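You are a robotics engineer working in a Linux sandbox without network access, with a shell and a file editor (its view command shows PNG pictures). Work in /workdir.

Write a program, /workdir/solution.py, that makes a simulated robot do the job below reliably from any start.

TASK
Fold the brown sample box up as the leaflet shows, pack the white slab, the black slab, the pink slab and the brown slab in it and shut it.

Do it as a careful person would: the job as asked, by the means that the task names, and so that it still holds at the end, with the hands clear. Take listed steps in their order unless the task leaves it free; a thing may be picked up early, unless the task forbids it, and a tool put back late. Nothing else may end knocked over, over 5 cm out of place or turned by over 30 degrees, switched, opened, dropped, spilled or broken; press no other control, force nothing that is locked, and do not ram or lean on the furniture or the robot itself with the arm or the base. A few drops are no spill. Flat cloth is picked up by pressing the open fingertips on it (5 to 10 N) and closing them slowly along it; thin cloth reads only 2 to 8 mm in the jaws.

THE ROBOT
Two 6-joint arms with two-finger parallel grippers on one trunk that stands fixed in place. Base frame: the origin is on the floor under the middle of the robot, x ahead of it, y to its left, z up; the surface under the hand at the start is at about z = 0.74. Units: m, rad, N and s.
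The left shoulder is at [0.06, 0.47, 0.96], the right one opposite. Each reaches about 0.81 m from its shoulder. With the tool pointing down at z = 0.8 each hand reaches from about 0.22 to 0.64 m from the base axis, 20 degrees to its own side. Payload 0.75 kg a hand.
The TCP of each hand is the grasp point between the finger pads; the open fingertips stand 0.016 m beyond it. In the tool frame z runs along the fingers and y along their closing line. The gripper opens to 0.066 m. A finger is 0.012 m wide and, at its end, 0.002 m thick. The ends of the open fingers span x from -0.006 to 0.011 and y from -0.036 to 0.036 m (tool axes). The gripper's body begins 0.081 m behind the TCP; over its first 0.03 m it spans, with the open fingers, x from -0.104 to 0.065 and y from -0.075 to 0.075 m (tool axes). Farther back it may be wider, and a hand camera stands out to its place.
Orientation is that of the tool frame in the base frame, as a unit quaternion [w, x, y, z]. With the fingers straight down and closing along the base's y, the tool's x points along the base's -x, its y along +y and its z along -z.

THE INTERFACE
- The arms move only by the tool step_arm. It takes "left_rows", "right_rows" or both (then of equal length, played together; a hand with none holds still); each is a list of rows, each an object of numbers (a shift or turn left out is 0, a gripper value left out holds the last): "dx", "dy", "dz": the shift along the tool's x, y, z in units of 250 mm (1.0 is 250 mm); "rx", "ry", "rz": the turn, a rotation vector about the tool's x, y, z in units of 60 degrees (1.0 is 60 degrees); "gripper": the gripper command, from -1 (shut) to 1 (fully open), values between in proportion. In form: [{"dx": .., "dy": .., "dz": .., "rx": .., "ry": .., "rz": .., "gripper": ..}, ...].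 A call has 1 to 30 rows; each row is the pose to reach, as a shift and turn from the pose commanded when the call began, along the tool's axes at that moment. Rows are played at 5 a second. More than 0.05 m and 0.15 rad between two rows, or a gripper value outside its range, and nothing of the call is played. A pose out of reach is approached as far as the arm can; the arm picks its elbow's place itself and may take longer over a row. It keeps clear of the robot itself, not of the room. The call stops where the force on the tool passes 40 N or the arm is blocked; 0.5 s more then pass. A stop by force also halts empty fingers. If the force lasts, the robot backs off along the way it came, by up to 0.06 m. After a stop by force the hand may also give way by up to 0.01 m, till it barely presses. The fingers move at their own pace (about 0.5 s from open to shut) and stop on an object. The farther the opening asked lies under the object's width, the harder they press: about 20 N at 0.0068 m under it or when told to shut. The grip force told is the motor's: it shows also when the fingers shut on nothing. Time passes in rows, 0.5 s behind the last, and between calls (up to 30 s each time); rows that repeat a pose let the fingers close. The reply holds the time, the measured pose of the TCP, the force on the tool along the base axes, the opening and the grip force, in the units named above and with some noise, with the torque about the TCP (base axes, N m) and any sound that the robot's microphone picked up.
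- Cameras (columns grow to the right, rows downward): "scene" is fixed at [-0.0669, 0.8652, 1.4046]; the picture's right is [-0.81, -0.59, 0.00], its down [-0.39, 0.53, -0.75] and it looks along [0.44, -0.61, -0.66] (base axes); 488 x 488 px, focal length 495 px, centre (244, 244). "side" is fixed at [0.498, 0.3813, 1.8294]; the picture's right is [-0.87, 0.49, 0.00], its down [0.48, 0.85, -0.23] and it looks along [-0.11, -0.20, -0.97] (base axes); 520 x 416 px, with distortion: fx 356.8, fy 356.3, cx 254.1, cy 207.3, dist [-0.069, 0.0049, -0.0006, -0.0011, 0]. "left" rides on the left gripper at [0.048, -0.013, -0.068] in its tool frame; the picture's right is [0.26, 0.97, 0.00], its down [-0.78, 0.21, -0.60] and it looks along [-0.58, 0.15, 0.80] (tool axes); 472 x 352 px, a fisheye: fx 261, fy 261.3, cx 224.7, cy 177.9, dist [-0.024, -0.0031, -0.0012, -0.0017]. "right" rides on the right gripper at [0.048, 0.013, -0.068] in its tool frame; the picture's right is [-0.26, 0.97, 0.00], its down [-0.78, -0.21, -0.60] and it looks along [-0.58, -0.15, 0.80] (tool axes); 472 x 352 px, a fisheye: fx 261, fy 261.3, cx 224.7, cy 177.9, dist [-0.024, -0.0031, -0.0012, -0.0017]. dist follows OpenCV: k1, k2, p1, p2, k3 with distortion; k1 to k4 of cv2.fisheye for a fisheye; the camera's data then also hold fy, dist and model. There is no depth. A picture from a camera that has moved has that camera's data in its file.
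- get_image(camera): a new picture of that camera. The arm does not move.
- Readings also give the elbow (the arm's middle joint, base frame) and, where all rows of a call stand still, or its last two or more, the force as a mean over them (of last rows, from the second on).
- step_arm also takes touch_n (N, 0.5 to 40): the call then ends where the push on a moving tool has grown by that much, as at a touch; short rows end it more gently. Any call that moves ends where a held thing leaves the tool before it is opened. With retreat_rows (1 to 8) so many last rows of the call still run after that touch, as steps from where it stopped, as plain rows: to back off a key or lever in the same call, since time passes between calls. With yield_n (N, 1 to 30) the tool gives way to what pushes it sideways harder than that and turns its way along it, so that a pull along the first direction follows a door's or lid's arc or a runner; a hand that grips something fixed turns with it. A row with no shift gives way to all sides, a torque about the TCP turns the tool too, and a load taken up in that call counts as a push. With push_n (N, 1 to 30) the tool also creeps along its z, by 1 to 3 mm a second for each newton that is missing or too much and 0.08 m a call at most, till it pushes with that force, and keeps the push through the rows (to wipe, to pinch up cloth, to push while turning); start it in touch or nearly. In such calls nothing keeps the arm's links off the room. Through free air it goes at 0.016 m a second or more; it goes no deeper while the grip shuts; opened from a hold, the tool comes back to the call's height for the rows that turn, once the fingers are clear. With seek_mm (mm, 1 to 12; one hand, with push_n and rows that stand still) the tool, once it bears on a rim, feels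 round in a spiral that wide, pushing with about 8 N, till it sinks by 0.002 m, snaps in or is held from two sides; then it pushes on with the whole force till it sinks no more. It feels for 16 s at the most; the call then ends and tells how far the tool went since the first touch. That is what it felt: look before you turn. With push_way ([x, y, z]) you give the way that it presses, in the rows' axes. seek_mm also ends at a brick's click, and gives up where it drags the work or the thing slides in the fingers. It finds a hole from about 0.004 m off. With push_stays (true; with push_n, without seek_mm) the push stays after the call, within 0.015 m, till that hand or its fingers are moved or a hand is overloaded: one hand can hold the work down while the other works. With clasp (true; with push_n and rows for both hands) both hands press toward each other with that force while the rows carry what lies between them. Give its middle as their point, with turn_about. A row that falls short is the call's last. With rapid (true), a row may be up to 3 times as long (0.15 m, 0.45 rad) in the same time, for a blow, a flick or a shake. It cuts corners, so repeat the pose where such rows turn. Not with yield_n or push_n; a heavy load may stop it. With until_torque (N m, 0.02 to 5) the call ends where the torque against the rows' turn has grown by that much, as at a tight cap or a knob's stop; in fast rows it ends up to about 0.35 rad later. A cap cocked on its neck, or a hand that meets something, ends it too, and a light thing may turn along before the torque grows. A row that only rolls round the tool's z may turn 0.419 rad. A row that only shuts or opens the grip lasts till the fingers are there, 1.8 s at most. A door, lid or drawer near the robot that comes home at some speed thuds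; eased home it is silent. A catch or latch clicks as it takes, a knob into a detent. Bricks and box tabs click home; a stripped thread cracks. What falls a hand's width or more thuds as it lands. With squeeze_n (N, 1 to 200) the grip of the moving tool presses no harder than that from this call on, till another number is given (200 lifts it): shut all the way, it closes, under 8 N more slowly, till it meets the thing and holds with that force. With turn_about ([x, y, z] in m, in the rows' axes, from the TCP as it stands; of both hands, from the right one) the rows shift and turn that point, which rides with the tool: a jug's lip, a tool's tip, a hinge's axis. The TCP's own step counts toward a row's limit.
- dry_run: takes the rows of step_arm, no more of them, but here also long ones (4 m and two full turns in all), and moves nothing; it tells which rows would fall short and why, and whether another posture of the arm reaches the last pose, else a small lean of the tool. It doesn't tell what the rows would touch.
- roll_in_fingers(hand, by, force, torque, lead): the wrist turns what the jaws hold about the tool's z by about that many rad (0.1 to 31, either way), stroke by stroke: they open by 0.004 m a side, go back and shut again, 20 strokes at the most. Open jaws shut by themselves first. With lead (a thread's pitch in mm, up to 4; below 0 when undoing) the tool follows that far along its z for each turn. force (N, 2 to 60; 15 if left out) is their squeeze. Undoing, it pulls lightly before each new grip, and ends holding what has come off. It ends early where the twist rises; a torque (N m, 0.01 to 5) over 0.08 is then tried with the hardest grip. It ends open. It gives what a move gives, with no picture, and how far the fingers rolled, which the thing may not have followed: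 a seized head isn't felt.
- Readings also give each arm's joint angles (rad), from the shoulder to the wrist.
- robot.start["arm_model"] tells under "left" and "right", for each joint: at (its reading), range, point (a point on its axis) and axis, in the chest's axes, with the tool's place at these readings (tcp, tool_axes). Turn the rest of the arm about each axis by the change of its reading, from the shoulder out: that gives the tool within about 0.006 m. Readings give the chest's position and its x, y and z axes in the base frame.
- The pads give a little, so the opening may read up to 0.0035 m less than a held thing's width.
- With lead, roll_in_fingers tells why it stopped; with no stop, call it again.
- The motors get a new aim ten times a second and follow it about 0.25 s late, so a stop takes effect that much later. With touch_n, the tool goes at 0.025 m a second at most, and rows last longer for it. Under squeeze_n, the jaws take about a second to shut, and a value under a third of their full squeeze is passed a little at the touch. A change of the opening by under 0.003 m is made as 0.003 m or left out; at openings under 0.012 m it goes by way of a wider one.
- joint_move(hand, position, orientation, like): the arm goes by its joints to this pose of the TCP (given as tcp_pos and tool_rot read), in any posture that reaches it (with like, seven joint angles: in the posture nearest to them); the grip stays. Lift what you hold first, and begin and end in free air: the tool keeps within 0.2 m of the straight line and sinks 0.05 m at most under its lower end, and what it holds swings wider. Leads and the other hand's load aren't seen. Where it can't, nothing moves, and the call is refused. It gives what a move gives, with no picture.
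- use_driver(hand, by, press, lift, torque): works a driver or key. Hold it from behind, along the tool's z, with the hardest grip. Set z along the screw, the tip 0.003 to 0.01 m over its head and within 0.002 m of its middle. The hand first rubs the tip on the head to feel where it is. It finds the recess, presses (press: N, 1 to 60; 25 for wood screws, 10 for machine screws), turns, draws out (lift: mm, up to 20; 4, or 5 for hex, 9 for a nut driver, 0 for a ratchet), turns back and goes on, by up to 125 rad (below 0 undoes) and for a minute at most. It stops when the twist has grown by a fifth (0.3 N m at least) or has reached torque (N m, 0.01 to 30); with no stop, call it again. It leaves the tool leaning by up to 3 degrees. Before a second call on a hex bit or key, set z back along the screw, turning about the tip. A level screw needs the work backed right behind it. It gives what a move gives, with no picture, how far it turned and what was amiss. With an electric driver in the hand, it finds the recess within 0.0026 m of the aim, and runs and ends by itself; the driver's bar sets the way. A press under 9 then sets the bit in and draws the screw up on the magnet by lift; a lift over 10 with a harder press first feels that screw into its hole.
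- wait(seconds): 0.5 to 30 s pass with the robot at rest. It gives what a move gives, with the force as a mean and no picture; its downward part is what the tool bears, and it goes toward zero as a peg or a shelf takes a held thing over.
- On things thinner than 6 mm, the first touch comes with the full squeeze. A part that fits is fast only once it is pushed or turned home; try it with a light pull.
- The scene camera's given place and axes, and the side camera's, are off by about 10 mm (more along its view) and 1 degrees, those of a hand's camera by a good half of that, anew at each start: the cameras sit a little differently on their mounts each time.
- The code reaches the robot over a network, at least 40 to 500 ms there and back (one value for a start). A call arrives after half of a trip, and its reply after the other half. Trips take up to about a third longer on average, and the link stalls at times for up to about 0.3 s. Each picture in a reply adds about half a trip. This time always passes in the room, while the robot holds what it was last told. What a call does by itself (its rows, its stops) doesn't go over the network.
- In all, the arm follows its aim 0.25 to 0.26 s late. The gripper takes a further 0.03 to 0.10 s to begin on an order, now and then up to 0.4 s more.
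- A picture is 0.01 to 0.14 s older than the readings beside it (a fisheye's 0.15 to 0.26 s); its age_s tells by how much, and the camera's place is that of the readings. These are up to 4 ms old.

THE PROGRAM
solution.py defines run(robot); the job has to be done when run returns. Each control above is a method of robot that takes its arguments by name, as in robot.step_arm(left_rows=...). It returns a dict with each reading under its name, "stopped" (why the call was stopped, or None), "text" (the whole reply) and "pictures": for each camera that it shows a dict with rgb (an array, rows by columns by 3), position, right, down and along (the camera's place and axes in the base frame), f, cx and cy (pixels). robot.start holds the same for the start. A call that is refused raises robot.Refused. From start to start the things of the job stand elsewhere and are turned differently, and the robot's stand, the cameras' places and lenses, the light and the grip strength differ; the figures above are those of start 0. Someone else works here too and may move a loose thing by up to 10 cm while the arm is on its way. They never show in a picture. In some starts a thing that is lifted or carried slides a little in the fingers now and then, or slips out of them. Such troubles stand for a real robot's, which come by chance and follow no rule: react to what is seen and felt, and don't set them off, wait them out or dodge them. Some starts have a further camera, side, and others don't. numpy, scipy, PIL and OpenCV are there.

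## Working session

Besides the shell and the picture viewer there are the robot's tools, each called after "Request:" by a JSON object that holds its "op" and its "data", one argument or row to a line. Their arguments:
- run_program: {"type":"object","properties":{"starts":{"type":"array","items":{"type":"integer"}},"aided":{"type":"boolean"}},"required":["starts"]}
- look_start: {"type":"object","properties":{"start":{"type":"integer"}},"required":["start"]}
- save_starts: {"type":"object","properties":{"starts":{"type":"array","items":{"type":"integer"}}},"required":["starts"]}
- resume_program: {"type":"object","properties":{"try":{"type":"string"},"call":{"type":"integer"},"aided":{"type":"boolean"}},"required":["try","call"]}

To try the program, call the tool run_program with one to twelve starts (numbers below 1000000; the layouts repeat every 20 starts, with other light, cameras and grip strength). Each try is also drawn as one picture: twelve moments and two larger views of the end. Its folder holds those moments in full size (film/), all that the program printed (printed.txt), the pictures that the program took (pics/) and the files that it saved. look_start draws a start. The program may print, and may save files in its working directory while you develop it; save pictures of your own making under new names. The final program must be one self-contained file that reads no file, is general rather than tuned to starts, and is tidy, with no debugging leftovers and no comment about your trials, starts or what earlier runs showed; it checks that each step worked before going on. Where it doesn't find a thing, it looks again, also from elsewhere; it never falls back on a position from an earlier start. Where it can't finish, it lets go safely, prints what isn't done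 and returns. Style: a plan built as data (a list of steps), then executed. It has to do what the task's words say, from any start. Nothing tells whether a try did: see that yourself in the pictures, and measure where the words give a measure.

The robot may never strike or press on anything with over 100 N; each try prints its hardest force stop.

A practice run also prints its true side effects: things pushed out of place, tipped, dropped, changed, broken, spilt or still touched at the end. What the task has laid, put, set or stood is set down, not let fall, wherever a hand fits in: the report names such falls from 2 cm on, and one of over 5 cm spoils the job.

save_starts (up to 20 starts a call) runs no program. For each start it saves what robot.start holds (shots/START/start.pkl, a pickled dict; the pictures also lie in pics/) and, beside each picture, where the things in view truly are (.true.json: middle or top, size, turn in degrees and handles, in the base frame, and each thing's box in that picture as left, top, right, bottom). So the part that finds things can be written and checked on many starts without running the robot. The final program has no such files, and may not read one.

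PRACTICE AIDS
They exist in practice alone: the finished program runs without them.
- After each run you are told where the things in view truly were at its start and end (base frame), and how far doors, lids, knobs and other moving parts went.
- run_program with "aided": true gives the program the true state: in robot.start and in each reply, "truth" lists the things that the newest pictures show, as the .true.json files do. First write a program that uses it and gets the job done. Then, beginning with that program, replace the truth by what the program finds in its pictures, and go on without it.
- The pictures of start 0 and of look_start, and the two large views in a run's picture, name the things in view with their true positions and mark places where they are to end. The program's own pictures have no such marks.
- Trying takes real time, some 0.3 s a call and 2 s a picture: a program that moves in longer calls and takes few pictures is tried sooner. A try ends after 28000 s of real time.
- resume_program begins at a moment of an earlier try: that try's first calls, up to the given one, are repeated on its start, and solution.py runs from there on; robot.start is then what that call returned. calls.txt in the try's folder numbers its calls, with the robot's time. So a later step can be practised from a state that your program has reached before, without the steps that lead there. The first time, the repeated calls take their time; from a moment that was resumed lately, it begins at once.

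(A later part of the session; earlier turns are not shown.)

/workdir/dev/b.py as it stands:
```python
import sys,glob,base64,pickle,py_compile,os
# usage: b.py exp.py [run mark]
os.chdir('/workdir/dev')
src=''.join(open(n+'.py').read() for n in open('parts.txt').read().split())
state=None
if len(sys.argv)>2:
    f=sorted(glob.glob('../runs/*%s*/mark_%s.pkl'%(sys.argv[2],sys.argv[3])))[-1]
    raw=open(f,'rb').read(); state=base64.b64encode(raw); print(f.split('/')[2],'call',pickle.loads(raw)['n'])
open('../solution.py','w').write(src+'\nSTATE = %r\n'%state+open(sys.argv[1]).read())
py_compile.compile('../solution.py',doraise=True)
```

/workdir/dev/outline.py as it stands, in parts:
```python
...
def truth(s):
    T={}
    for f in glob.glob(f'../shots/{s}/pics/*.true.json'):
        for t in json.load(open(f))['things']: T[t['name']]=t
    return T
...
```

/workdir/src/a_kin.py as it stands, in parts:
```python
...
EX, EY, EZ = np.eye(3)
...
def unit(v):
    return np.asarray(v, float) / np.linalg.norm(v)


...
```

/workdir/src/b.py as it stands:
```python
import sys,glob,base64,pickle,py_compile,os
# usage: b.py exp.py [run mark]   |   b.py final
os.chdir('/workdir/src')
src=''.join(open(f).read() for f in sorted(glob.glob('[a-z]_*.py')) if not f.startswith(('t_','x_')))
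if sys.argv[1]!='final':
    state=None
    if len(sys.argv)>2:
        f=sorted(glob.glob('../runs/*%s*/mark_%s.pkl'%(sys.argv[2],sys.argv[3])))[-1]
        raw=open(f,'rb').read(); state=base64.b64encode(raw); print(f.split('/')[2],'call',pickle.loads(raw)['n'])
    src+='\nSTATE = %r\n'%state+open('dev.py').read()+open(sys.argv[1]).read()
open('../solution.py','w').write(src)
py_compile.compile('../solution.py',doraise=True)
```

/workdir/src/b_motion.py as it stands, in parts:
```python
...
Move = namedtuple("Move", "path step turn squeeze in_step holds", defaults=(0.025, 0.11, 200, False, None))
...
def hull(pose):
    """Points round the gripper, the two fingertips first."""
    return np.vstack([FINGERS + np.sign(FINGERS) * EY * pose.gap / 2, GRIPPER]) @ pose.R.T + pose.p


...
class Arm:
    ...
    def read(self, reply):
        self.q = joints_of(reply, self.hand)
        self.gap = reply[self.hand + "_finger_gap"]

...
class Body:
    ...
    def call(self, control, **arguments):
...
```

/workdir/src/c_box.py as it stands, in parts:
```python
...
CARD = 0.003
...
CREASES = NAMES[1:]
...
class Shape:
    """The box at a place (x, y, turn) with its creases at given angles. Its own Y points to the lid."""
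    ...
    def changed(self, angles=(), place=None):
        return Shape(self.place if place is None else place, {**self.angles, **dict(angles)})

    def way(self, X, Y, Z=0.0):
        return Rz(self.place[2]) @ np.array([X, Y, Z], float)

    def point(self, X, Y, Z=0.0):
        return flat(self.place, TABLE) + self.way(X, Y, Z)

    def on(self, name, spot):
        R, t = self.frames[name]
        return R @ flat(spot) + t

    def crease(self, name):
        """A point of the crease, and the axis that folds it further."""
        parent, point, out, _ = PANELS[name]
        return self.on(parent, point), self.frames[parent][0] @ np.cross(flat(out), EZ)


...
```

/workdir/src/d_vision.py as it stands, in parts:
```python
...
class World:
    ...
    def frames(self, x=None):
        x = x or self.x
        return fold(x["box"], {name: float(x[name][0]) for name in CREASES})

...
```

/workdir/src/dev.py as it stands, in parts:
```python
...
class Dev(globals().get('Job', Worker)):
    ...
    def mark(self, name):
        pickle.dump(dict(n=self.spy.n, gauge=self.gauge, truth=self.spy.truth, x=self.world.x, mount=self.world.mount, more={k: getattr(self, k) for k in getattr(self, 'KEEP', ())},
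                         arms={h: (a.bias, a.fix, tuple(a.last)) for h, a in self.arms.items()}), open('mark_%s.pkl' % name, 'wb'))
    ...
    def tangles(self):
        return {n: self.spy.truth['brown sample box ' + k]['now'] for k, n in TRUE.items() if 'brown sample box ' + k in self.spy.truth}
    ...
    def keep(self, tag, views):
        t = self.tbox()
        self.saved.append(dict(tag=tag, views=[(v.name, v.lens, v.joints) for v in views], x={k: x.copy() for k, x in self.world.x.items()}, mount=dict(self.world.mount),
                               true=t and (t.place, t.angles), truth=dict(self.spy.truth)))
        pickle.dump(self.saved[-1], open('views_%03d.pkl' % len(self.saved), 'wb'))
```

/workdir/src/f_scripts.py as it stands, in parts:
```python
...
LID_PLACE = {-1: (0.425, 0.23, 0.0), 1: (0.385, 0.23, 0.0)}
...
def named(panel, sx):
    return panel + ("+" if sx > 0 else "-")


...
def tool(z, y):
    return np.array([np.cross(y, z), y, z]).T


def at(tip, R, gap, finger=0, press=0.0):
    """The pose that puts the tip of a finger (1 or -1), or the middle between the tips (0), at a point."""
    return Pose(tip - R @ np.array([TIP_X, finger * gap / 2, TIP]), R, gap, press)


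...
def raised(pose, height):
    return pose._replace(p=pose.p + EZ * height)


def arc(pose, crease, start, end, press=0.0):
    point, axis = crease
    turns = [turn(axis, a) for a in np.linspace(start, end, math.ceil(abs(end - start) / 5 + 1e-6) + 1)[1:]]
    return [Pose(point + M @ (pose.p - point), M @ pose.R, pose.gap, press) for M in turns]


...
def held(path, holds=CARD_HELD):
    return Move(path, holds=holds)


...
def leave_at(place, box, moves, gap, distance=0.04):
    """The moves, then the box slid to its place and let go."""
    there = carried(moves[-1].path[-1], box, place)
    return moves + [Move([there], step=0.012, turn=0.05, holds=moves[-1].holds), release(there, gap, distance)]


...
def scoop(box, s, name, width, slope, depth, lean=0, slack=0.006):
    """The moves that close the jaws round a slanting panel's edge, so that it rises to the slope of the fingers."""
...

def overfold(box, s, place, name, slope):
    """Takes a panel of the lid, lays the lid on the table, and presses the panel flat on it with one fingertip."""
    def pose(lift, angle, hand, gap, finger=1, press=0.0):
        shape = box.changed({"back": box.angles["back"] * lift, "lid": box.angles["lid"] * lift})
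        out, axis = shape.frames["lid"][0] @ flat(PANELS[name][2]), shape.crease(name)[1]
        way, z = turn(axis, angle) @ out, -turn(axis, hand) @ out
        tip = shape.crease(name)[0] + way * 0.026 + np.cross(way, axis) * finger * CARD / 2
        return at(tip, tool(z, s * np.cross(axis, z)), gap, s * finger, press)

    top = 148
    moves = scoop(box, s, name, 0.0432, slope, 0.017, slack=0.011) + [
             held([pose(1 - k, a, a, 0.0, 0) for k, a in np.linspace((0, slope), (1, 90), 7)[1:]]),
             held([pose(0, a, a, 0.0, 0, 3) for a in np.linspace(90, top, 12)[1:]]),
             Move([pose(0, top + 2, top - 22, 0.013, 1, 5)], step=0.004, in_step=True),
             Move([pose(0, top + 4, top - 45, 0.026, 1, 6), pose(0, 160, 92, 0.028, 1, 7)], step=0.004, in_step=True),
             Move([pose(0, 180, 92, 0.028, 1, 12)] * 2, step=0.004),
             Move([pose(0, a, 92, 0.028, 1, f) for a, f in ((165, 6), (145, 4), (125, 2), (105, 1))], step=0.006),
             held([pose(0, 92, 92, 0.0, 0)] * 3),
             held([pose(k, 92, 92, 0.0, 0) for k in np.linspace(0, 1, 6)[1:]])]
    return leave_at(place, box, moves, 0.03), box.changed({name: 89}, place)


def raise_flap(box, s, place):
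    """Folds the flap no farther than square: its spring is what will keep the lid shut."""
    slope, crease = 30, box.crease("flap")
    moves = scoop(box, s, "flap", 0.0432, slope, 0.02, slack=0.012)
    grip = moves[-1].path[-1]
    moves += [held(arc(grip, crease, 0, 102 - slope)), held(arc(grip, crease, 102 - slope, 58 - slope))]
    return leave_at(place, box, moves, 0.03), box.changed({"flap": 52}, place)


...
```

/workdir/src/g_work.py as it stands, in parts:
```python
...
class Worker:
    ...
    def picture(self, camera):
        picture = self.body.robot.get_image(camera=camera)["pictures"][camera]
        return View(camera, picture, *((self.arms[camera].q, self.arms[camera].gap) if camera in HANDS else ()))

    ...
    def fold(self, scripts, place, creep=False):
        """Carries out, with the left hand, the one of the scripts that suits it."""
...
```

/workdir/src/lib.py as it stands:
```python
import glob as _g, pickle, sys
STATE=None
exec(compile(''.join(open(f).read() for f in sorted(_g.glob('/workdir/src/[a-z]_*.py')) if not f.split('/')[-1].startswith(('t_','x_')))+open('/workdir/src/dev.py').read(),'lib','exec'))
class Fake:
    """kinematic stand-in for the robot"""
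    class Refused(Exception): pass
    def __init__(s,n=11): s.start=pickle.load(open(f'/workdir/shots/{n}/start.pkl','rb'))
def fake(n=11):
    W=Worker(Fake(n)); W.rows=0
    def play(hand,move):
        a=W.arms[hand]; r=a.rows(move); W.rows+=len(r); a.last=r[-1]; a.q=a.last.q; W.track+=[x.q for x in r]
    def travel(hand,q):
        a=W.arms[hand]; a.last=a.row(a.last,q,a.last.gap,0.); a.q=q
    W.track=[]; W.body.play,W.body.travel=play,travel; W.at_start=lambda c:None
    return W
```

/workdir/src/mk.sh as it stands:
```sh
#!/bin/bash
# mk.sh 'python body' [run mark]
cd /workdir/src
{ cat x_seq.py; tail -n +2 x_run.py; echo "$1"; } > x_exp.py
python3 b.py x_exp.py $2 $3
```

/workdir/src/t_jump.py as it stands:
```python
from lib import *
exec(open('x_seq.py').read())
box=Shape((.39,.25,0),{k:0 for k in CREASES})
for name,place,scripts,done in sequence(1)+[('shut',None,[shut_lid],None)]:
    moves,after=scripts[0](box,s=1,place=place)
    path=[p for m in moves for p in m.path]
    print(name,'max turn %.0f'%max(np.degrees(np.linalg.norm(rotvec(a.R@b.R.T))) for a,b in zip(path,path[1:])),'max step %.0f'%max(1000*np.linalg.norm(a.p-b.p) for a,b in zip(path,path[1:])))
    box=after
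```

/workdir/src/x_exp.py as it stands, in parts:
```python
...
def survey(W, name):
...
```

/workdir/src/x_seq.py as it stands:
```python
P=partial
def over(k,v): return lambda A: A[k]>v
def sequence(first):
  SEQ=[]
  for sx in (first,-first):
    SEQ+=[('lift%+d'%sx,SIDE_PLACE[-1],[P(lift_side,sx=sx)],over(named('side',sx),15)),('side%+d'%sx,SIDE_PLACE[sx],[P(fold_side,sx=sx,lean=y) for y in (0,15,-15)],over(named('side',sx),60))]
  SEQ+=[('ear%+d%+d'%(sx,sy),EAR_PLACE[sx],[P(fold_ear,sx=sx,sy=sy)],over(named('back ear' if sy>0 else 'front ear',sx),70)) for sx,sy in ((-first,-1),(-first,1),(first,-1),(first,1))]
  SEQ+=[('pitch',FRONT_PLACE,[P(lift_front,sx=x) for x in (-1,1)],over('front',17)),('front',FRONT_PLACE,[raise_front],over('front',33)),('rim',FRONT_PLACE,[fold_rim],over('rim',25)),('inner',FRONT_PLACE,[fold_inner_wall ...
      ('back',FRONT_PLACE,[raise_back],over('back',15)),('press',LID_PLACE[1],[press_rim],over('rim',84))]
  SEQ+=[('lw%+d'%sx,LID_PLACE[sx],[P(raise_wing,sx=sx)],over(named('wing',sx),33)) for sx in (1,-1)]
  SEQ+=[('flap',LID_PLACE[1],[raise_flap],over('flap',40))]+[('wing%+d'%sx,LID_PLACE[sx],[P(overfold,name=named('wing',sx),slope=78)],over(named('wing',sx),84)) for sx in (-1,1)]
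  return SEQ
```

Request:
{"op": "resume_program", "data": {
  "try": "040_start11",
  "call": 490,
  "aided": true
}}

```text
start 11: the program ran to its end; ended at 1148 s after 84 calls; force stops 0; side effects: none; picture: runs/041_start11/film.png
truly, at the start (base frame, m): brown sample box middle [0.375, 0.269, 0.741], turned 1.0 degrees; white slab middle [0.456, -0.212, 0.759], turned 10.0 degrees; brown sample box inside top [0.375, 0.271, 0.743], turned 1.0 degrees; black slab middle [0.545, -0.199, 0.759], turned 5.0 degrees; pink slab middle [0.441, -0.108, 0.759], turned 7.0 degrees; brown slab middle [0.53, -0.095, 0.759], turned 12.0 degrees; sample job board middle [0.493, -0.154, 0.744], turned 8.0 degrees; brown sample box inner wall middle [0.379, 0.09, 0.741], turned to 0.0 degrees (shut 90.0, open 0.0); brown sample box front wall middle [0.378, 0.147, 0.741], turned to -0.0 degrees (shut 90.0, open 0.0); brown sample box left side middle [0.257, 0.266, 0.741], turned to 0.0 degrees (shut 90.0, open 0.0); brown sample box wall top middle [0.378, 0.118, 0.741], turned to -0.0 degrees (shut 90.0, open 0.0); brown sample box left front ear middle [0.261, 0.144, 0.741], turned to -0.0 degrees (shut 90.0, open 0.0); brown sample box right side middle [0.492, 0.272, 0.741], turned to 0.0 degrees (shut 90.0, open 0.0); brown sample box right front ear middle [0.495, 0.15, 0.741], turned to -0.0 degrees (shut 90.0, open 0.0); brown sample box back wall middle [0.371, 0.391, 0.741], turned to -0.0 degrees (shut 90.0, open 0.0); brown sample box left back ear middle [0.255, 0.388, 0.741], turned to 0.0 degrees (shut 90.0, open 0.0)
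truly, at the end (base frame, m): brown sample box middle [0.386, 0.225, 0.741], turned 0.0 degrees; white slab middle [0.456, -0.212, 0.759], turned 10.0 degrees; brown sample box inside top [0.386, 0.227, 0.743], turned 0.0 degrees; black slab middle [0.545, -0.199, 0.759], turned 5.0 degrees; pink slab middle [0.441, -0.108, 0.759], turned 7.0 degrees; brown slab middle [0.53, -0.095, 0.759], turned 12.0 degrees; brown sample box right lid wing middle [0.477, 0.435, 0.832], turned to 81.8 degrees (shut 90.0, open 0.0); brown sample box lid middle [0.388, 0.444, 0.814], turned to 8.3 degrees (shut 90.0, open 0.0); brown sample box right back ear middle [0.45, 0.321, 0.767], turned to 83.2 degrees (shut 90.0, open 0.0); brown sample box lid flap middle [0.388, 0.523, 0.885], turned to 49.2 degrees (shut 90.0, open 0.0); brown sample box back wall middle [0.387, 0.345, 0.752], turned to 25.3 degrees (shut 90.0, open 0.0); brown sample box left lid wing middle [0.301, 0.437, 0.833], turned to 91.5 degrees (shut 90.0, open 0.0); brown sample box right side middle [0.478, 0.224, 0.767], turned to 89.0 degrees (shut 90.0, open 0.0); brown sample box left back ear middle [0.323, 0.322, 0.767], turned to 83.4 degrees (shut 90.0, open 0.0); brown sample box left side middle [0.294, 0.226, 0.767], turned to 89.0 degrees (shut 90.0, open 0.0); brown sample box wall top middle [0.385, 0.131, 0.793], turned to 89.0 degrees (shut 90.0, open 0.0)
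truly, parts that move: brown sample box inner wall turns from 90 (shut) to 0 (open) degrees: 0 at the start, 0 to 90.2 on the way, 90.2 at the end; brown sample box front wall turns from 90 (shut) to 0 (open) degrees: -0 at the start, -0 to -0 on the way, -0 at the end; brown sample box left side turns from 90 (shut) to 0 (open) degrees: 0 at the start, 0 to 89.1 on the way, 89 at the end; brown sample box wall top turns from 90 (shut) to 0 (open) degrees: -0 at the start, -0 to 89 on the way, 89 at the end; brown sample box left front ear turns from 90 (shut) to 0 (open) degrees: -0 at the start, -0 to -0 on the way, -0 at the end; brown sample box right side turns from 90 (shut) to 0 (open) degrees: 0 at the start, 0 to 89.1 on the way, 89 at the end; brown sample box right front ear turns from 90 (shut) to 0 (open) degrees: -0 at the start, -0 to 89.6 on the way, 89.6 at the end; brown sample box back wall turns from 90 (shut) to 0 (open) degrees: -0 at the start, -0 to 29.9 on the way, 25.3 at the end
  . e[ 0  1 -1] F[10 -5  0] g36.8 | box 392,225 y1 S-=89 S+=89 FE-=90 FE+=90 BE-=83 BE+=83 F=89 R=89 I=90 B=25 L=12 FL=50 W-=92 W+=44 
  . e[ 0  2 -4] F[18 -5 -4] g1.8 | box 388,218 y0 t2 B=20 W+=74 
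  . e[ 0 -1 -2] F[ 9 -2 12] g2.0 | box 391,230 y2 t24 L=4 W+=87 
  . e[ 1 -1  0] F[ 2  1 24] g1.8 | box 394,231 y2 t24 W+=146 
  . e[2 0 1] F[-1 -2 -5] g12.0 | box 390,224 y7 t23 W+=106 
  . e[-3  2 -5] F[-12   1   4] g26.4 | box 397,216 y13 t20 W+=76 
  . e[ 0  1 -1] F[ 4  2 26] g26.8 | box 397,217 y13 t22 
  . e[0 0 0] F[-12   0   3] g29.2 | box 393,216 y9 t14 
  . e[1 0 0] F[-14  -1   3] g1.8 | box 392,225 y1 t15 W+=90 
  . e[1 1 0] F[-14   6   1] g1.8 | box 394,220 y1 B=28 L=18 
  . e[ 1  1 -1] F[16 -5 -4] g1.8 | box 391,220 y1 
  . e[ 0  0 -4] F[ 0  2 -8] g29.8 | box 391,220 y1 B=25 L=10 W+=76 
wing+1 q0.82 d[ 1.4  2.6 -0.2] | box 391,220 y1 
  . e[ 1  0 -1] F[ 4 -3  4] g25.8 | box 391,220 y1 
  . e[ 0  2 -4] F[12 -3  0] g1.8 | box 392,220 y1 
  . e[-2  1 -3] F[10 -1 -1] g1.8 | box 390,229 y1 t22 B=20 L=2 W+=89 
  . e[-1  0  0] F[ 1  0 21] g1.8 | box 390,227 y2 t22 W+=145 
  . e[-2  0 -2] F[-3 -1 -9] g12.8 | box 388,219 y7 t20 W+=106 
  . e[-4  1 -4] F[-12   1   4] g28.8 | box 391,215 y11 t20 W+=80 
  . e[-3  1 -1] F[ 2  2 24] g29.0 | box 391,216 y11 t21 
  . e[1 1 0] F[-13  -1   3] g28.8 | box 387,216 y7 t13 
  . e[0 1 1] F[-14  -1   3] g1.8 | box 393,224 y1 t13 W+=91 
  . e[1 3 1] F[-12   5   2] g1.8 | box 394,220 y1 t1 B=29 L=16 
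  . e[ 1  0 -1] F[14 -7 -4] g1.8 | box 387,223 y0 
  . e[ 0  1 -2] F[ 0  1 -9] g29.8 | box 387,223 y0 B=26 L=9 W+=80 
wing+1 q0.85 d[ 0.5  1.9 -0.4] | box 387,223 y0 
  . e[-2  3 -7] F[10 -4  0] g25.2 | box 387,223 y0 
  . e[-3  3 -8] F[ 9 -3  0] g1.8 | box 386,223 y0 
  . e[-3  1 -2] F[6 0 4] g1.8 | box 383,231 y0 t21 B=20 L=1 W+=88 
  . e[-3  2  1] F[ 3  2 22] g1.8 | box 377,234 y0 t21 W+=144 
  . e[-5  0 -2] F[ -1  -1 -10] g11.2 | box 377,225 y6 t20 W+=108 
  . e[-5  2 -4] F[-12   1   5] g26.2 | box 380,221 y10 t19 W+=82 
  . e[-4  3 -1] F[ 7  2 22] g29.2 | box 380,221 y10 t20 
  . e[-2  2  1] F[-12  -1   3] g29.2 | box 374,222 y5 t12 
  . e[-1  3  1] F[-13  -1   3] g1.8 | box 386,228 y0 t12 W+=91 
  . e[0 1 0] F[-12   6   1] g1.8 | box 387,222 y0 t1 B=29 L=14 
  . e[0 0 1] F[-6  0  3] g1.8 | box 387,224 y-1 t1 
  . e[ 0  1 -2] F[-1  1 -8] g29.8 | box 386,225 y0 B=25 L=8 W+=82 
wing+1 q0.82 d[ 0.8  2.7 -0.5] | box 386,225 y0
```

```bash
cd /workdir/src && python3 - <<'E'
s=open('f_scripts.py').read()
a=s.index('def overfold('); b=s.index('def raise_flap(')
new='''def overfold(box, s, place, sx):
    """Folds a wing as far as the jaws can with the lid laid on the table, then pins the lid with one fingertip
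    and presses the wing flat on it with the other."""
    wing, slope, top = named("wing", sx), 78, 144

    def wing_at(lift, angle):
        shape = box.changed({"back": box.angles["back"] * lift, "lid": box.angles["lid"] * lift, wing: angle})
        return shape, shape.on(wing, (sx * 0.113, 0.24)), shape.frames[wing][0]

    def gripping(lift, angle, gap=0.0, press=0.0):
        _, tip, R = wing_at(lift, angle)
        return at(tip - R[:, 2] * bool(gap) * CARD / 2, tool(-sx * R[:, 0], -s * R[:, 2]), gap, s * bool(gap), press)

    def astride(angle, press):
        shape, tip, R = wing_at(0, angle)
        pin = shape.on("lid", (sx * 0.038, 0.24)) + EZ * CARD / 2
        span = tip - R[:, 2] * CARD / 2 - pin
        return at(pin, tool(np.cross(unit(span), shape.crease(wing)[1]), s * unit(span)), np.linalg.norm(span), -s, press)

    moves = scoop(box, s, wing, 0.0432, slope, 0.017, slack=0.011) + [
        held([gripping(1 - k, angle) for k, angle in np.linspace((0, slope), (1, 90), 7)[1:]]),
        held([gripping(0, angle, press=2) for angle in np.linspace(90, top, 12)[1:]]),
        held([gripping(0, angle) for angle in np.linspace(top, 82, 12)[1:]]),
        Move([gripping(0, 78, 0.057)], step=0.004, in_step=True),
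        Move([astride(78, 0), astride(78, 10)], step=0.005),
        Move([astride(angle, 10) for angle in range(90, 181, 10)] + [astride(186, 12)] * 2, step=0.004, in_step=True),
        Move([astride(angle, 6) for angle in range(170, 89, -20)], step=0.005, in_step=True),
        Move([gripping(0, 90, 0.05), gripping(0, 90, 0.01)], step=0.005, in_step=True),
        held([gripping(0, 92)] * 3),
        held([gripping(k, 92) for k in np.linspace(0, 1, 6)[1:]])]
    return leave_at(place, box, moves, 0.03), box.changed({wing: 91}, place)


'''
open('f_scripts.py','w').write(s[:a]+new+s[b:])
s=open('x_seq.py').read()
s=s.replace("P(overfold,name=named('wing',sx),slope=78)","P(overfold,sx=sx)")
open('x_seq.py','w').write(s)
E
python3 t_jump.py | tail -4; python3 t_dry.py | tail -3; cat > /tmp/t.py <<'E'
import sys; sys.path.insert(0,'/workdir/src')
from lib import *
box=Shape((.385,.23,0),{k:0 for k in CREASES}).changed({'back':25,'lid':12,'wing+':44,'wing-':44})
for sx in (1,):
  m,_=overfold(box,1,box.place,sx)
  for mv in m:
    p=mv.path[-1]; h=hull(p)[:2]-box.point(sx*.0868,.24)
    print(len(mv.path),(h*1000).round(0).tolist(),'gap %.0f'%(p.gap*1000),(p.R[:,2]).round(2).tolist(),'cr %.0f'%(1000*max(map(cramped,mv.path))))
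E
python3 /tmp/t.py; ./mk.sh "$(cat body_close.txt)" 040 wing-1
```

```text
flap max turn 5 max step 40
wing-1 max turn 35 max step 40
wing+1 max turn 35 max step 40
shut max turn 26 max step 210
flap [(0, 'c0.2 cr0@0 as0@2 lee46 q4 51 q3 -31..40'), (0, 'cinf cr0@0 as0@3 lee-45 q4 51 q3 148..220')]
wing-1 [(1, 'c0.4 cr0@0 as0@3 lee19 q4 17 q3 0..42'), (0, 'c0.5 cr0@0 as0@3 lee19 q4 17 q3 0..42')]
wing+1 [(0, 'c1.0 cr0@0 as0@4 lee30 q4 0 q3 0..26'), (1, 'c1.0 cr0@0 as0@4 lee30 q4 0 q3 0..26')]
2 [[0.0, -35.0, 94.0], [42.0, -30.0, 87.0]] gap 37 [-0.21, 0.59, -0.78] cr 0
8 [[3.0, -39.0, 100.0], [8.0, -39.0, 99.0]] gap 0 [-0.21, 0.59, -0.78] cr 0
6 [[-3.0, 0.0, 28.0], [3.0, 0.0, 28.0]] gap 0 [-0.0, -0.0, -1.0] cr 0
11 [[-23.0, 0.0, 14.0], [-19.0, 0.0, 19.0]] gap 0 [0.81, -0.0, -0.59] cr 0
11 [[1.0, 0.0, 28.0], [7.0, 0.0, 27.0]] gap 0 [-0.14, -0.0, -0.99] cr 0
1 [[-52.0, 0.0, 39.0], [10.0, 0.0, 26.0]] gap 57 [-0.21, -0.0, -0.98] cr 0
2 [[-52.0, 0.0, 2.0], [10.0, 0.0, 28.0]] gap 61 [0.39, 0.0, -0.92] cr 0
12 [[-52.0, 0.0, 3.0], [-23.0, 0.0, -0.0]] gap 23 [-0.12, -0.0, -0.99] cr 0
5 [[-51.0, 0.0, 2.0], [4.0, 0.0, 29.0]] gap 56 [0.44, 0.0, -0.9] cr 0
2 [[-12.0, 0.0, 28.0], [5.0, 0.0, 28.0]] gap 10 [-0.0, -0.0, -1.0] cr 0
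3 [[-4.0, 0.0, 28.0], [2.0, 0.0, 28.0]] gap 0 [0.03, -0.0, -1.0] cr 0
5 [[-4.0, -39.0, 100.0], [2.0, -39.0, 100.0]] gap 0 [0.03, 0.6, -0.8] cr 0
1 [[-4.0, -39.0, 100.0], [2.0, -39.0, 100.0]] gap 0 [0.03, 0.6, -0.8] cr 0
3 [[-20.0, -63.0, 131.0], [16.0, -64.0, 132.0]] gap 30 [0.03, 0.6, -0.8] cr 0
040_start11 call 490
```

```bash
cd /workdir/src && python3 - <<'E'
s=open('f_scripts.py').read()
a=s.index('def overfold('); b=s.index('def raise_flap(')
new='''def overfold(box, s, place, sx):
    """Folds a wing as far as the jaws can with the lid laid on the table, then pins the lid with one fingertip
    and presses the wing flat on it with the other."""
    wing, slope, top = named("wing", sx), 78, 144
    pin = box.point(sx * 0.038, 0.24, CARD)

    def on_wing(lift, angle):
        shape = box.changed({"back": box.angles["back"] * lift, "lid": box.angles["lid"] * lift, wing: angle})
        return shape.on(wing, (sx * 0.113, 0.24)), shape.frames[wing][0]

    def gripping(lift, angle, gap=0.0, press=0.0):
        tip, R = on_wing(lift, angle)
        return at(tip, tool(-sx * R[:, 0], -s * R[:, 2]), gap, 0, press)

    def pinning(span, press):
        R = tool(np.cross(unit(span), box.way(0, -sx)), s * unit(span))
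        return at(pin, R, np.linalg.norm(span), -s, press)

    def astride(angle, press):
        tip, R = on_wing(0, angle)
        return pinning(tip - R[:, 2] * CARD / 2 - pin, press)

    wide = pinning(box.way(sx * 0.065, 0, 0.007), 0)
    moves = scoop(box, s, wing, 0.0432, slope, 0.017, slack=0.011) + [
        held([gripping(1 - k, angle) for k, angle in np.linspace((0, slope), (1, 90), 7)[1:]]),
        held([gripping(0, angle, press=2) for angle in np.linspace(90, top, 12)[1:]]),
        held([gripping(0, angle) for angle in np.linspace(top, 82, 12)[1:]]),
        Move([gripping(0, 82, 0.026)] * 2),
        Move([raised(wide, 0.02), wide, wide._replace(press=10)], step=0.005, in_step=True),
        Move([astride(angle, 10) for angle in range(90, 181, 10)] + [astride(186, 12)] * 2, step=0.004, in_step=True),
        Move([astride(angle, 6) for angle in range(170, 89, -20)], step=0.005, in_step=True),
        Move([gripping(0, 90, 0.05), gripping(0, 90, 0.012)], step=0.005, in_step=True),
        held([gripping(0, 92)] * 3),
        held([gripping(k, 92) for k in np.linspace(0, 1, 6)[1:]])]
    return leave_at(place, box, moves, 0.03), box.changed({wing: 91}, place)


'''
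open('f_scripts.py','w').write(s[:a]+new+s[b:])
E
python3 /tmp/t.py;python3 t_dry.py | tail -2;  ./mk.sh "$(cat body_close.txt)" 040 wing-1
```

```text
2 [[0.0, -35.0, 94.0], [42.0, -30.0, 87.0]] gap 37 [-0.21, 0.59, -0.78] cr 0
8 [[3.0, -39.0, 100.0], [8.0, -39.0, 99.0]] gap 0 [-0.21, 0.59, -0.78] cr 0
6 [[-3.0, 0.0, 28.0], [3.0, 0.0, 28.0]] gap 0 [-0.0, -0.0, -1.0] cr 0
11 [[-23.0, 0.0, 14.0], [-19.0, 0.0, 19.0]] gap 0 [0.81, -0.0, -0.59] cr 0
11 [[1.0, 0.0, 28.0], [7.0, 0.0, 27.0]] gap 0 [-0.14, -0.0, -0.99] cr 0
2 [[-12.0, 0.0, 30.0], [19.0, 0.0, 25.0]] gap 26 [-0.14, -0.0, -0.99] cr 0
3 [[-52.0, 0.0, 3.0], [19.0, 0.0, 10.0]] gap 65 [0.11, 0.0, -0.99] cr 0
12 [[-52.0, 0.0, 3.0], [-23.0, 0.0, -0.0]] gap 23 [-0.12, -0.0, -0.99] cr 0
5 [[-51.0, 0.0, 2.0], [4.0, 0.0, 29.0]] gap 56 [0.44, 0.0, -0.9] cr 0
2 [[-9.0, 0.0, 28.0], [9.0, 0.0, 28.0]] gap 12 [-0.0, -0.0, -1.0] cr 0
3 [[-4.0, 0.0, 28.0], [2.0, 0.0, 28.0]] gap 0 [0.03, -0.0, -1.0] cr 0
5 [[-4.0, -39.0, 100.0], [2.0, -39.0, 100.0]] gap 0 [0.03, 0.6, -0.8] cr 0
1 [[-4.0, -39.0, 100.0], [2.0, -39.0, 100.0]] gap 0 [0.03, 0.6, -0.8] cr 0
3 [[-20.0, -63.0, 131.0], [16.0, -64.0, 132.0]] gap 30 [0.03, 0.6, -0.8] cr 0
wing-1 [(1, 'c0.3 cr0@0 as0@3 lee19 q4 19 q3 0..42'), (0, 'c0.4 cr0@0 as0@3 lee19 q4 19 q3 0..42')]
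wing+1 [(0, 'c1.0 cr0@0 as0@4 lee30 q4 0 q3 0..26'), (1, 'c1.0 cr0@0 as0@4 lee30 q4 0 q3 0..26')]
040_start11 call 490
```

Request:
{"op": "resume_program", "data": {
  "try": "040_start11",
  "call": 490,
  "aided": true
}}

```text
start 11: the program ran to its end; ended at 1180 s after 90 calls; force stops 0; side effects: none; picture: runs/042_start11/film.png
truly, at the start (base frame, m): brown sample box middle [0.375, 0.269, 0.741], turned 1.0 degrees; white slab middle [0.456, -0.212, 0.759], turned 10.0 degrees; brown sample box inside top [0.375, 0.271, 0.743], turned 1.0 degrees; black slab middle [0.545, -0.199, 0.759], turned 5.0 degrees; pink slab middle [0.441, -0.108, 0.759], turned 7.0 degrees; brown slab middle [0.53, -0.095, 0.759], turned 12.0 degrees; sample job board middle [0.493, -0.154, 0.744], turned 8.0 degrees; brown sample box inner wall middle [0.379, 0.09, 0.741], turned to 0.0 degrees (shut 90.0, open 0.0); brown sample box front wall middle [0.378, 0.147, 0.741], turned to -0.0 degrees (shut 90.0, open 0.0); brown sample box left side middle [0.257, 0.266, 0.741], turned to 0.0 degrees (shut 90.0, open 0.0); brown sample box wall top middle [0.378, 0.118, 0.741], turned to -0.0 degrees (shut 90.0, open 0.0); brown sample box left front ear middle [0.261, 0.144, 0.741], turned to -0.0 degrees (shut 90.0, open 0.0); brown sample box right side middle [0.492, 0.272, 0.741], turned to 0.0 degrees (shut 90.0, open 0.0); brown sample box right front ear middle [0.495, 0.15, 0.741], turned to -0.0 degrees (shut 90.0, open 0.0); brown sample box back wall middle [0.371, 0.391, 0.741], turned to -0.0 degrees (shut 90.0, open 0.0); brown sample box left back ear middle [0.255, 0.388, 0.741], turned to 0.0 degrees (shut 90.0, open 0.0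)
truly, at the end (base frame, m): brown sample box middle [0.386, 0.224, 0.741], turned 0.0 degrees; white slab middle [0.456, -0.212, 0.759], turned 10.0 degrees; brown sample box inside top [0.386, 0.226, 0.743], turned 0.0 degrees; black slab middle [0.545, -0.199, 0.759], turned 5.0 degrees; pink slab middle [0.441, -0.108, 0.759], turned 7.0 degrees; brown slab middle [0.53, -0.095, 0.759], turned 12.0 degrees; brown sample box right lid wing middle [0.477, 0.439, 0.827], turned to 80.4 degrees (shut 90.0, open 0.0); brown sample box lid middle [0.387, 0.446, 0.809], turned to 7.9 degrees (shut 90.0, open 0.0); brown sample box right back ear middle [0.45, 0.321, 0.767], turned to 83.1 degrees (shut 90.0, open 0.0); brown sample box lid flap middle [0.387, 0.528, 0.877], turned to 49.2 degrees (shut 90.0, open 0.0); brown sample box back wall middle [0.387, 0.344, 0.752], turned to 23.1 degrees (shut 90.0, open 0.0); brown sample box left lid wing middle [0.301, 0.439, 0.828], turned to 91.5 degrees (shut 90.0, open 0.0); brown sample box right side middle [0.478, 0.224, 0.767], turned to 89.0 degrees (shut 90.0, open 0.0); brown sample box left back ear middle [0.323, 0.321, 0.767], turned to 83.2 degrees (shut 90.0, open 0.0); brown sample box left side middle [0.294, 0.225, 0.767], turned to 89.1 degrees (shut 90.0, open 0.0); brown sample box wall top middle [0.386, 0.131, 0.793], turned to 88.9 degrees (shut 90.0, open 0.0)
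truly, parts that move: brown sample box inner wall turns from 90 (shut) to 0 (open) degrees: 0 at the start, 0 to 90.2 on the way, 90.2 at the end; brown sample box front wall turns from 90 (shut) to 0 (open) degrees: -0 at the start, -0 to -0 on the way, -0 at the end; brown sample box left side turns from 90 (shut) to 0 (open) degrees: 0 at the start, 0 to 89.1 on the way, 89.1 at the end; brown sample box wall top turns from 90 (shut) to 0 (open) degrees: -0 at the start, -0 to 89 on the way, 88.9 at the end; brown sample box left front ear turns from 90 (shut) to 0 (open) degrees: -0 at the start, -0 to -0 on the way, -0 at the end; brown sample box right side turns from 90 (shut) to 0 (open) degrees: 0 at the start, 0 to 89.1 on the way, 89 at the end; brown sample box right front ear turns from 90 (shut) to 0 (open) degrees: -0 at the start, -0 to 89.6 on the way, 89.6 at the end; brown sample box back wall turns from 90 (shut) to 0 (open) degrees: -0 at the start, -0 to 30.3 on the way, 23.1 at the end
[6 1 5] g1.8 | box 395,232 y3 t25 W+=142 
  . e[0 2 0] F[-13  -1   3] g1.8 | box 395,233 y2 t23 W+=82 
  . e[0 1 0] F[-13  -1   3] g25.8 | box 395,227 y2 t12 W+=74 
  . e[-1  0 -2] F[-2  1 16] g64.6 | box 395,232 y2 t21 
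  . e[ 3  0 -1] F[-5  0 13] g24.0 | box 389,227 y6 t21 W+=81 
  . e[-2 -1  1] F[-11  -1   4] g56.4 | box 387,226 y7 t20 W+=74 
  . e[1 0 1] F[-13  -1   3] g12.4 | box 384,230 y0 t11 
  . e[-1  1 -3] F[14  1  0] g1.8 | box 393,228 y2 t13 B=17 W+=90 
  . e[0 0 0] F[-12   6   2] g1.8 | box 393,222 y1 t1 B=29 L=18 
  . e[-2  1 -3] F[14 -6 -6] g1.8 | box 386,223 y0 
  . e[ 0  1 -4] F[ 0  0 -9] g29.8 | box 386,223 y0 L=10 W+=74 
wing+1 q0.86 d[ 0.9  2.4 -0. ] | box 386,223 y0 
  . e[ 1 -1 -2] F[ 6 -3  2] g26.8 | box 386,223 y0 
  . e[ 0  1 -5] F[17 -6  0] g1.8 | box 386,223 y0 B=25 W+=77 
  . e[-1  2 -3] F[ 8 -1  6] g1.8 | box 385,233 y1 t23 B=20 L=3 W+=89 
  . e[-1  0 -2] F[6 2 7] g1.8 | box 383,233 y0 t23 W+=142 
  . e[0 2 1] F[-14  -1   3] g1.8 | box 387,233 y1 t22 W+=81 
  . e[0 2 0] F[-14   0   3] g25.8 | box 387,227 y0 t10 B=18 W+=78 
  . e[-2  2 -1] F[ 5  1 18] g65.2 | box 387,231 y1 t20 
  . e[ 3  1 -1] F[-8 -1 14] g22.4 | box 381,226 y5 t19 W+=84 
  . e[-3 -1  1] F[-11  -1   6] g55.6 | box 379,225 y6 t18 W+=78 
  . e[1 2 1] F[-9  0  4] g11.6 | box 374,232 y-2 t10 
  . e[-1  2 -3] F[14  0 -1] g1.8 | box 385,228 y0 t12 L=6 W+=91 
  . e[ 2  1 -1] F[-13   6   2] g1.8 | box 387,223 y0 t1 B=30 L=17 
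  . e[ 2 -1  0] F[-13   4   3] g1.8 | box 387,223 y-1 t1 
  . e[ 0  1 -4] F[-1  1 -9] g29.8 | box 387,223 y-1 B=24 L=9 W+=78 
wing+1 q0.87 d[0.5 2.3 0. ] | box 387,223 y-1 
  . e[1 1 1] F[ 3 -3  6] g25.2 | box 387,223 y-1 
  . e[ 2  2 -1] F[ 4 -1  4] g1.8 | box 387,223 y-1 
  . e[ 0  0 -1] F[12 -1  2] g1.8 | box 384,228 y-1 t19 B=18 L=1 W+=88 
  . e[ 2  1 -1] F[6 1 7] g1.8 | box 390,228 y0 t19 W+=142 
  . e[1 4 1] F[-13   0   4] g1.8 | box 389,230 y0 t18 W+=82 
  . e[2 4 1] F[-11  -1   3] g25.8 | box 389,225 y0 t8 
  . e[ 0  3 -1] F[-1  0 16] g65.2 | box 389,228 y0 t17 
  . e[ 4  3 -2] F[-6 -2 12] g22.6 | box 383,224 y4 t16 W+=86 
  . e[-1  1 -1] F[-12   0   6] g55.6 | box 381,224 y5 t17 W+=80 
  . e[3 3 2] F[-12   0   3] g11.8 | box 377,230 y-3 t8 
  . e[ 0  3 -3] F[15  0 -1] g1.8 | box 386,227 y-1 t11 B=15 L=6 W+=91 
  . e[2 2 2] F[-13   6   2] g1.8 | box 388,223 y-1 t1 B=28 L=14 
  . e[ 1  2 -1] F[15 -6 -4] g1.8 | box 386,224 y0 
  . e[ 2  1 -2] F[-1  0 -8] g29.8 | box 386,224 y0 B=23 L=8 W+=80 
wing+1 q0.87 d[ 0.7  2.7 -0.4] | box 386,224 y0
```

```bash
cd /workdir/src && cat > body_x.txt <<'E'
HEADINGS=(-135,-45,45,135); VERBOSE=()
def cyc(box, s, place, sx):
    wing, slope = named("wing", sx), 78
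    def gripping(lift, angle, gap=0.0, press=0.0):
        shape = box.changed({"back": box.angles["back"] * lift, "lid": box.angles["lid"] * lift, wing: angle})
        tip, R = shape.on(wing, (sx * 0.114, 0.24)), shape.frames[wing][0]
        return at(tip, tool(-sx * R[:, 0], -s * R[:, 2]), gap, 0, press)
    moves = scoop(box, s, wing, 0.0432, slope, 0.016, slack=0.011) + [held([gripping(1 - k, angle) for k, angle in np.linspace((0, slope), (1, 90), 7)[1:]])]
    for top,low in ((146,85),(146,85),(146,85),(146,85),(146,85),(146,85),(150,85),(154,85)):
        moves+=[held([gripping(0, angle, press=0) for angle in np.linspace(90, top, 12)[1:]]),held([gripping(0, angle) for angle in np.linspace(top, 88, 12)[1:]]),Move([gripping(0,88,.02)]*2),Move([gripping(0,88)]*3)]
    moves+=[held([gripping(k, 88) for k in np.linspace(0, 1, 6)[1:]])]
    return leave_at(place, box, moves, 0.03), box.changed({wing: 91}, place)
def run(robot):
    W=Dev(robot); W.at_start=lambda c:None; W.verbose=True
    def say(tag,hand='left'): print('%.1f(%d)'%(W.tangles()['wing+'],W.body.reply['left_wrist_force'][2]),end=' ')
    W.say=say
    W.fold([partial(cyc,sx=1)],LID_PLACE[1])
E
./mk.sh "$(cat body_x.txt)" 040 wing-1
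```

```text
040_start11 call 490
```

Request:
{"op": "resume_program", "data": {
  "try": "040_start11",
  "call": 490,
  "aided": true
}}

```text
start 11: the program crashed; ended at 1058 s after 31 calls; force stops 1, the hardest at 63 N; side effects: sample box lid is still touched; sample box right dust is still touched; picture: runs/043_start11/film.png
truly, at the start (base frame, m): brown sample box middle [0.375, 0.269, 0.741], turned 1.0 degrees; white slab middle [0.456, -0.212, 0.759], turned 10.0 degrees; brown sample box inside top [0.375, 0.271, 0.743], turned 1.0 degrees; black slab middle [0.545, -0.199, 0.759], turned 5.0 degrees; pink slab middle [0.441, -0.108, 0.759], turned 7.0 degrees; brown slab middle [0.53, -0.095, 0.759], turned 12.0 degrees; sample job board middle [0.493, -0.154, 0.744], turned 8.0 degrees; brown sample box inner wall middle [0.379, 0.09, 0.741], turned to 0.0 degrees (shut 90.0, open 0.0); brown sample box front wall middle [0.378, 0.147, 0.741], turned to -0.0 degrees (shut 90.0, open 0.0); brown sample box left side middle [0.257, 0.266, 0.741], turned to 0.0 degrees (shut 90.0, open 0.0); brown sample box wall top middle [0.378, 0.118, 0.741], turned to -0.0 degrees (shut 90.0, open 0.0); brown sample box left front ear middle [0.261, 0.144, 0.741], turned to -0.0 degrees (shut 90.0, open 0.0); brown sample box right side middle [0.492, 0.272, 0.741], turned to 0.0 degrees (shut 90.0, open 0.0); brown sample box right front ear middle [0.495, 0.15, 0.741], turned to -0.0 degrees (shut 90.0, open 0.0); brown sample box back wall middle [0.371, 0.391, 0.741], turned to -0.0 degrees (shut 90.0, open 0.0); brown sample box left back ear middle [0.255, 0.388, 0.741], turned to 0.0 degrees (shut 90.0, open 0.0)
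truly, at the end (base frame, m): brown sample box middle [0.38, 0.201, 0.779], turned 9.0 degrees; white slab middle [0.456, -0.212, 0.759], turned 10.0 degrees; brown sample box inside top [0.379, 0.203, 0.78], turned 9.0 degrees; black slab middle [0.545, -0.199, 0.759], turned 5.0 degrees; pink slab middle [0.441, -0.108, 0.759], turned 7.0 degrees; brown slab middle [0.53, -0.095, 0.759], turned 12.0 degrees; brown sample box right lid wing middle [0.418, 0.453, 0.798], turned to 107.7 degrees (shut 90.0, open 0.0); brown sample box lid middle [0.344, 0.437, 0.762], turned to 0.3 degrees (shut 90.0, open 0.0); brown sample box lid flap middle [0.324, 0.541, 0.775], turned to 49.3 degrees (shut 90.0, open 0.0); brown sample box back wall middle [0.363, 0.322, 0.765], turned to 6.1 degrees (shut 90.0, open 0.0); brown sample box right back ear middle [0.422, 0.309, 0.804], turned to 82.3 degrees (shut 90.0, open 0.0); brown sample box left lid wing middle [0.256, 0.426, 0.763], turned to 91.5 degrees (shut 90.0, open 0.0); brown sample box left back ear middle [0.3, 0.289, 0.777], turned to 82.5 degrees (shut 90.0, open 0.0); brown sample box right side middle [0.463, 0.219, 0.823], turned to 89.1 degrees (shut 90.0, open 0.0); brown sample box left side middle [0.285, 0.189, 0.784], turned to 89.1 degrees (shut 90.0, open 0.0); brown sample box right front ear middle [0.447, 0.122, 0.829], turned to 89.6 degrees (shut 90.0, open 0.0)
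truly, parts that move: brown sample box inner wall turns from 90 (shut) to 0 (open) degrees: 0 at the start, 0 to 0 on the way, 0 at the end; brown sample box front wall turns from 90 (shut) to 0 (open) degrees: -0 at the start, -0 to -0 on the way, -0 at the end; brown sample box left side turns from 90 (shut) to 0 (open) degrees: 0 at the start, 0 to 89.1 on the way, 89.1 at the end; brown sample box wall top turns from 90 (shut) to 0 (open) degrees: -0 at the start, -0 to 89 on the way, 89 at the end; brown sample box left front ear turns from 90 (shut) to 0 (open) degrees: -0 at the start, -0 to -0 on the way, -0 at the end; brown sample box right side turns from 90 (shut) to 0 (open) degrees: 0 at the start, 0 to 89.1 on the way, 89.1 at the end; brown sample box right front ear turns from 90 (shut) to 0 (open) degrees: -0 at the start, -0 to 89.6 on the way, 89.6 at the end; brown sample box back wall turns from 90 (shut) to 0 (open) degrees: -0 at the start, -0 to 25.3 on the way, 6.1 at the end
43.8(0) 73.9(-3) 87.1(10) 143.6(5) 87.7(4) 74.9(2) 86.2(1) 136.9(9) 84.9(2) 76.2(3) 86.2(2) 136.9(11) 84.7(2) 77.1(2) 86.6(3) 136.3(9) 85.0(2) 77.4(3) 86.5(2) 136.6(13) 84.6(3) 77.7(1) 86.4(2) 136.6(6) 85.1(2) 77.9(2) 86.7(2) 136.7(11) 108.0(-14) Traceback (most recent call last):
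  File "<frozen runpy>", line 203, in _run_module_as_main
  File "<frozen runpy>", line 88, in _run_code
  File "solution.py", line 1463, in run
    W.fold([partial(cyc,sx=1)],LID_PLACE[1])
    ~~~~~~^^^^^^^^^^^^^^^^^^^^^^^^^^^^^^^^^^
  File "solution.py", line 1261, in fold
    self.play("left", moves)
    ~~~~~~~~~^^^^^^^^^^^^^^^
  File "solution.py", line 1361, in play
    try: super().play(hand, moves)
         ~~~~~~~~~~~~^^^^^^^^^^^^^
  File "solution.py", line 1194, in play
    self.body.play(hand, move)
    ~~~~~~~~~~~~~~^^^^^^^^^^^^
  File "solution.py", line 1346, in logged
    try: play(hand, move)
         ~~~~^^^^^^^^^^^^
  File "solution.py", line 336, in play
    raise Failed(trouble)
<run_path>.Failed: stopped in row 12 (left hand): the force on the tool passed its limit at 63 N (the readings are from after the stop); the commanded pose is now the measured one
```

```bash
cd /workdir/src && cat > body_x.txt <<'E'
HEADINGS=(-135,-45,45,135); VERBOSE=()
def unflap(box, s, place):
    slope, crease = 88, box.crease("flap")
    moves = scoop(box, s, "flap", 0.0432, slope, 0.02, slack=0.012)
    grip = moves[-1].path[-1]
    moves += [held(arc(grip, crease, 0, 5 - slope)), held(arc(grip, crease, 5 - slope, 48 - slope))]
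    return leave_at(place, box, moves, 0.03), box.changed({"flap": 52}, place)
def closing(W):
    W.at_start=lambda c:None; W.verbose=True
    W.fold([shut_lid],None); W.verbose=False
    for k in range(3):
        W.body.call("wait",seconds=10); v=[W.picture("scene"),W.picture("left")]; W.keep("shut",v); A=W.tangles(); print({k:A[k] for k in ("back","lid","flap")},W.spy.truth["brown sample box lid"]["centre"])
def run(robot):
    W=Dev(robot); W.at_start=lambda c:None
    W.fold([unflap],W.world.box.place); survey(W,'flap'); W.mark('springy'); closing(W)
E
./mk.sh "$(cat body_x.txt)" 038 packed
```

```text
038_start11 call 668
```

Request:
{"op": "resume_program", "data": {
  "try": "038_start11",
  "call": 668,
  "aided": true
}}

```text
start 11: the program ran to its end; ended at 1442 s after 43 calls; force stops 0; side effects: none; picture: runs/044_start11/film.png
truly, at the start (base frame, m): brown sample box middle [0.375, 0.269, 0.741], turned 1.0 degrees; white slab middle [0.456, -0.212, 0.759], turned 10.0 degrees; brown sample box inside top [0.375, 0.271, 0.743], turned 1.0 degrees; black slab middle [0.545, -0.199, 0.759], turned 5.0 degrees; pink slab middle [0.441, -0.108, 0.759], turned 7.0 degrees; brown slab middle [0.53, -0.095, 0.759], turned 12.0 degrees; sample job board middle [0.493, -0.154, 0.744], turned 8.0 degrees; brown sample box inner wall middle [0.379, 0.09, 0.741], turned to 0.0 degrees (shut 90.0, open 0.0); brown sample box front wall middle [0.378, 0.147, 0.741], turned to -0.0 degrees (shut 90.0, open 0.0); brown sample box left side middle [0.257, 0.266, 0.741], turned to 0.0 degrees (shut 90.0, open 0.0); brown sample box wall top middle [0.378, 0.118, 0.741], turned to -0.0 degrees (shut 90.0, open 0.0); brown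 sample box left front ear middle [0.261, 0.144, 0.741], turned to -0.0 degrees (shut 90.0, open 0.0); brown sample box right side middle [0.492, 0.272, 0.741], turned to 0.0 degrees (shut 90.0, open 0.0); brown sample box right front ear middle [0.495, 0.15, 0.741], turned to -0.0 degrees (shut 90.0, open 0.0); brown sample box back wall middle [0.371, 0.391, 0.741], turned to -0.0 degrees (shut 90.0, open 0.0); brown sample box left back ear middle [0.255, 0.388, 0.741], turned to 0.0 degrees (shut 90.0, open 0.0)
truly, at the end (base frame, m): brown sample box middle [0.387, 0.249, 0.741], turned 0.0 degrees; white slab middle [0.421, 0.293, 0.753], turned 0.0 degrees; brown sample box inside top [0.387, 0.251, 0.743], turned 0.0 degrees; black slab middle [0.349, 0.294, 0.753], turned 1.0 degrees; pink slab middle [0.421, 0.213, 0.753], turned 0.0 degrees; brown slab middle [0.351, 0.214, 0.753], turned 1.0 degrees; brown sample box lid flap middle [0.386, 0.342, 0.98], turned to -7.3 degrees (shut 90.0, open 0.0); brown sample box wall top middle [0.387, 0.156, 0.793], turned to 89.0 degrees (shut 90.0, open 0.0); brown sample box front wall middle [0.387, 0.152, 0.767], turned to 89.4 degrees (shut 90.0, open 0.0); brown sample box inner wall middle [0.387, 0.159, 0.768], turned to 90.2 degrees (shut 90.0, open 0.0); brown sample box right lid wing middle [0.473, 0.342, 0.868], turned to 91.5 degrees (shut 90.0, open 0.0); brown sample box lid middle [0.386, 0.362, 0.869], turned to 53.7 degrees (shut 90.0, open 0.0); brown sample box left lid wing middle [0.3, 0.341, 0.868], turned to 91.2 degrees (shut 90.0, open 0.0); brown sample box right side middle [0.479, 0.25, 0.767], turned to 89.5 degrees (shut 90.0, open 0.0); brown sample box left side middle [0.295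, 0.249, 0.767], turned to 89.5 degrees (shut 90.0, open 0.0); sample job board middle [0.493, -0.154, 0.744], turned 8.0 degrees
truly, parts that move: brown sample box inner wall turns from 90 (shut) to 0 (open) degrees: 0 at the start, 0 to 90.2 on the way, 90.2 at the end; brown sample box front wall turns from 90 (shut) to 0 (open) degrees: -0 at the start, -0 to 89.4 on the way, 89.4 at the end; brown sample box left side turns from 90 (shut) to 0 (open) degrees: 0 at the start, 0 to 89.5 on the way, 89.5 at the end; brown sample box wall top turns from 90 (shut) to 0 (open) degrees: -0 at the start, -0 to 89 on the way, 89 at the end; brown sample box left front ear turns from 90 (shut) to 0 (open) degrees: -0 at the start, -0 to -0 on the way, -0 at the end; brown sample box right side turns from 90 (shut) to 0 (open) degrees: 0 at the start, 0 to 89.5 on the way, 89.5 at the end; brown sample box right front ear turns from 90 (shut) to 0 (open) degrees: -0 at the start, -0 to 89.6 on the way, 89.6 at the end; brown sample box back wall turns from 90 (shut) to 0 (open) degrees: -0 at the start, -0 to 76.5 on the way, 76.5 at the end
flap q0.88 d[ 0.6  1.6 -0.4] | box 391,221 y1 S-=89 S+=89 FE-=90 FE+=90 BE-=83 BE+=83 F=89 R=89 I=90 B=26 L=11 FL=49 W-=91 W+=92 
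  . e[ 0  0 -1] F[ 1 -1  6] g65.8 | box 391,221 y1 
  . e[-1  0 -2] F[-11   9  -3] g66.0 | box 391,221 y1 BE-=89 BE+=89 B=76 L=26 
  . e[ 0  0 -1] F[-10  10   0] g66.0 | box 391,221 y1 L=37 
  . e[-1 -4  3] F[-11   6   1] g56.6 | box 391,221 y1 L=65 FL=-2 
  . e[-1 -3  0] F[-9  8  2] g46.4 | box 389,233 y1 L=68 FL=20 
  . e[-3 -2 -2] F[-13  17   2] g34.4 | box 388,245 y1 L=76 
  . e[-3 -1 -6] F[ 2 -4  5] g31.2 | box 388,248 y1 L=86 FL=3 
  . e[-3  1 -7] F[ 12 -12  -4] g50.8 | box 387,249 y0 FL=25 
  . e[-2  2 -6] F[ 6 -5 14] g50.8 | box 387,249 y0 L=92 FL=-76 
  . e[-2  1 -7] F[-1  2 -8] g51.0 | box 387,249 y0 L=89 FL=-8 
  . e[-1 -1 -4] F[-12  13  -8] g64.0 | box 387,249 y0 L=54 
{'back': 76.5, 'lid': 53.7, 'flap': -7.3} [0.386, 0.362, 0.869]
{'back': 76.5, 'lid': 53.7, 'flap': -7.3} [0.386, 0.362, 0.869]
{'back': 76.5, 'lid': 53.7, 'flap': -7.3} [0.386, 0.362, 0.869]
```

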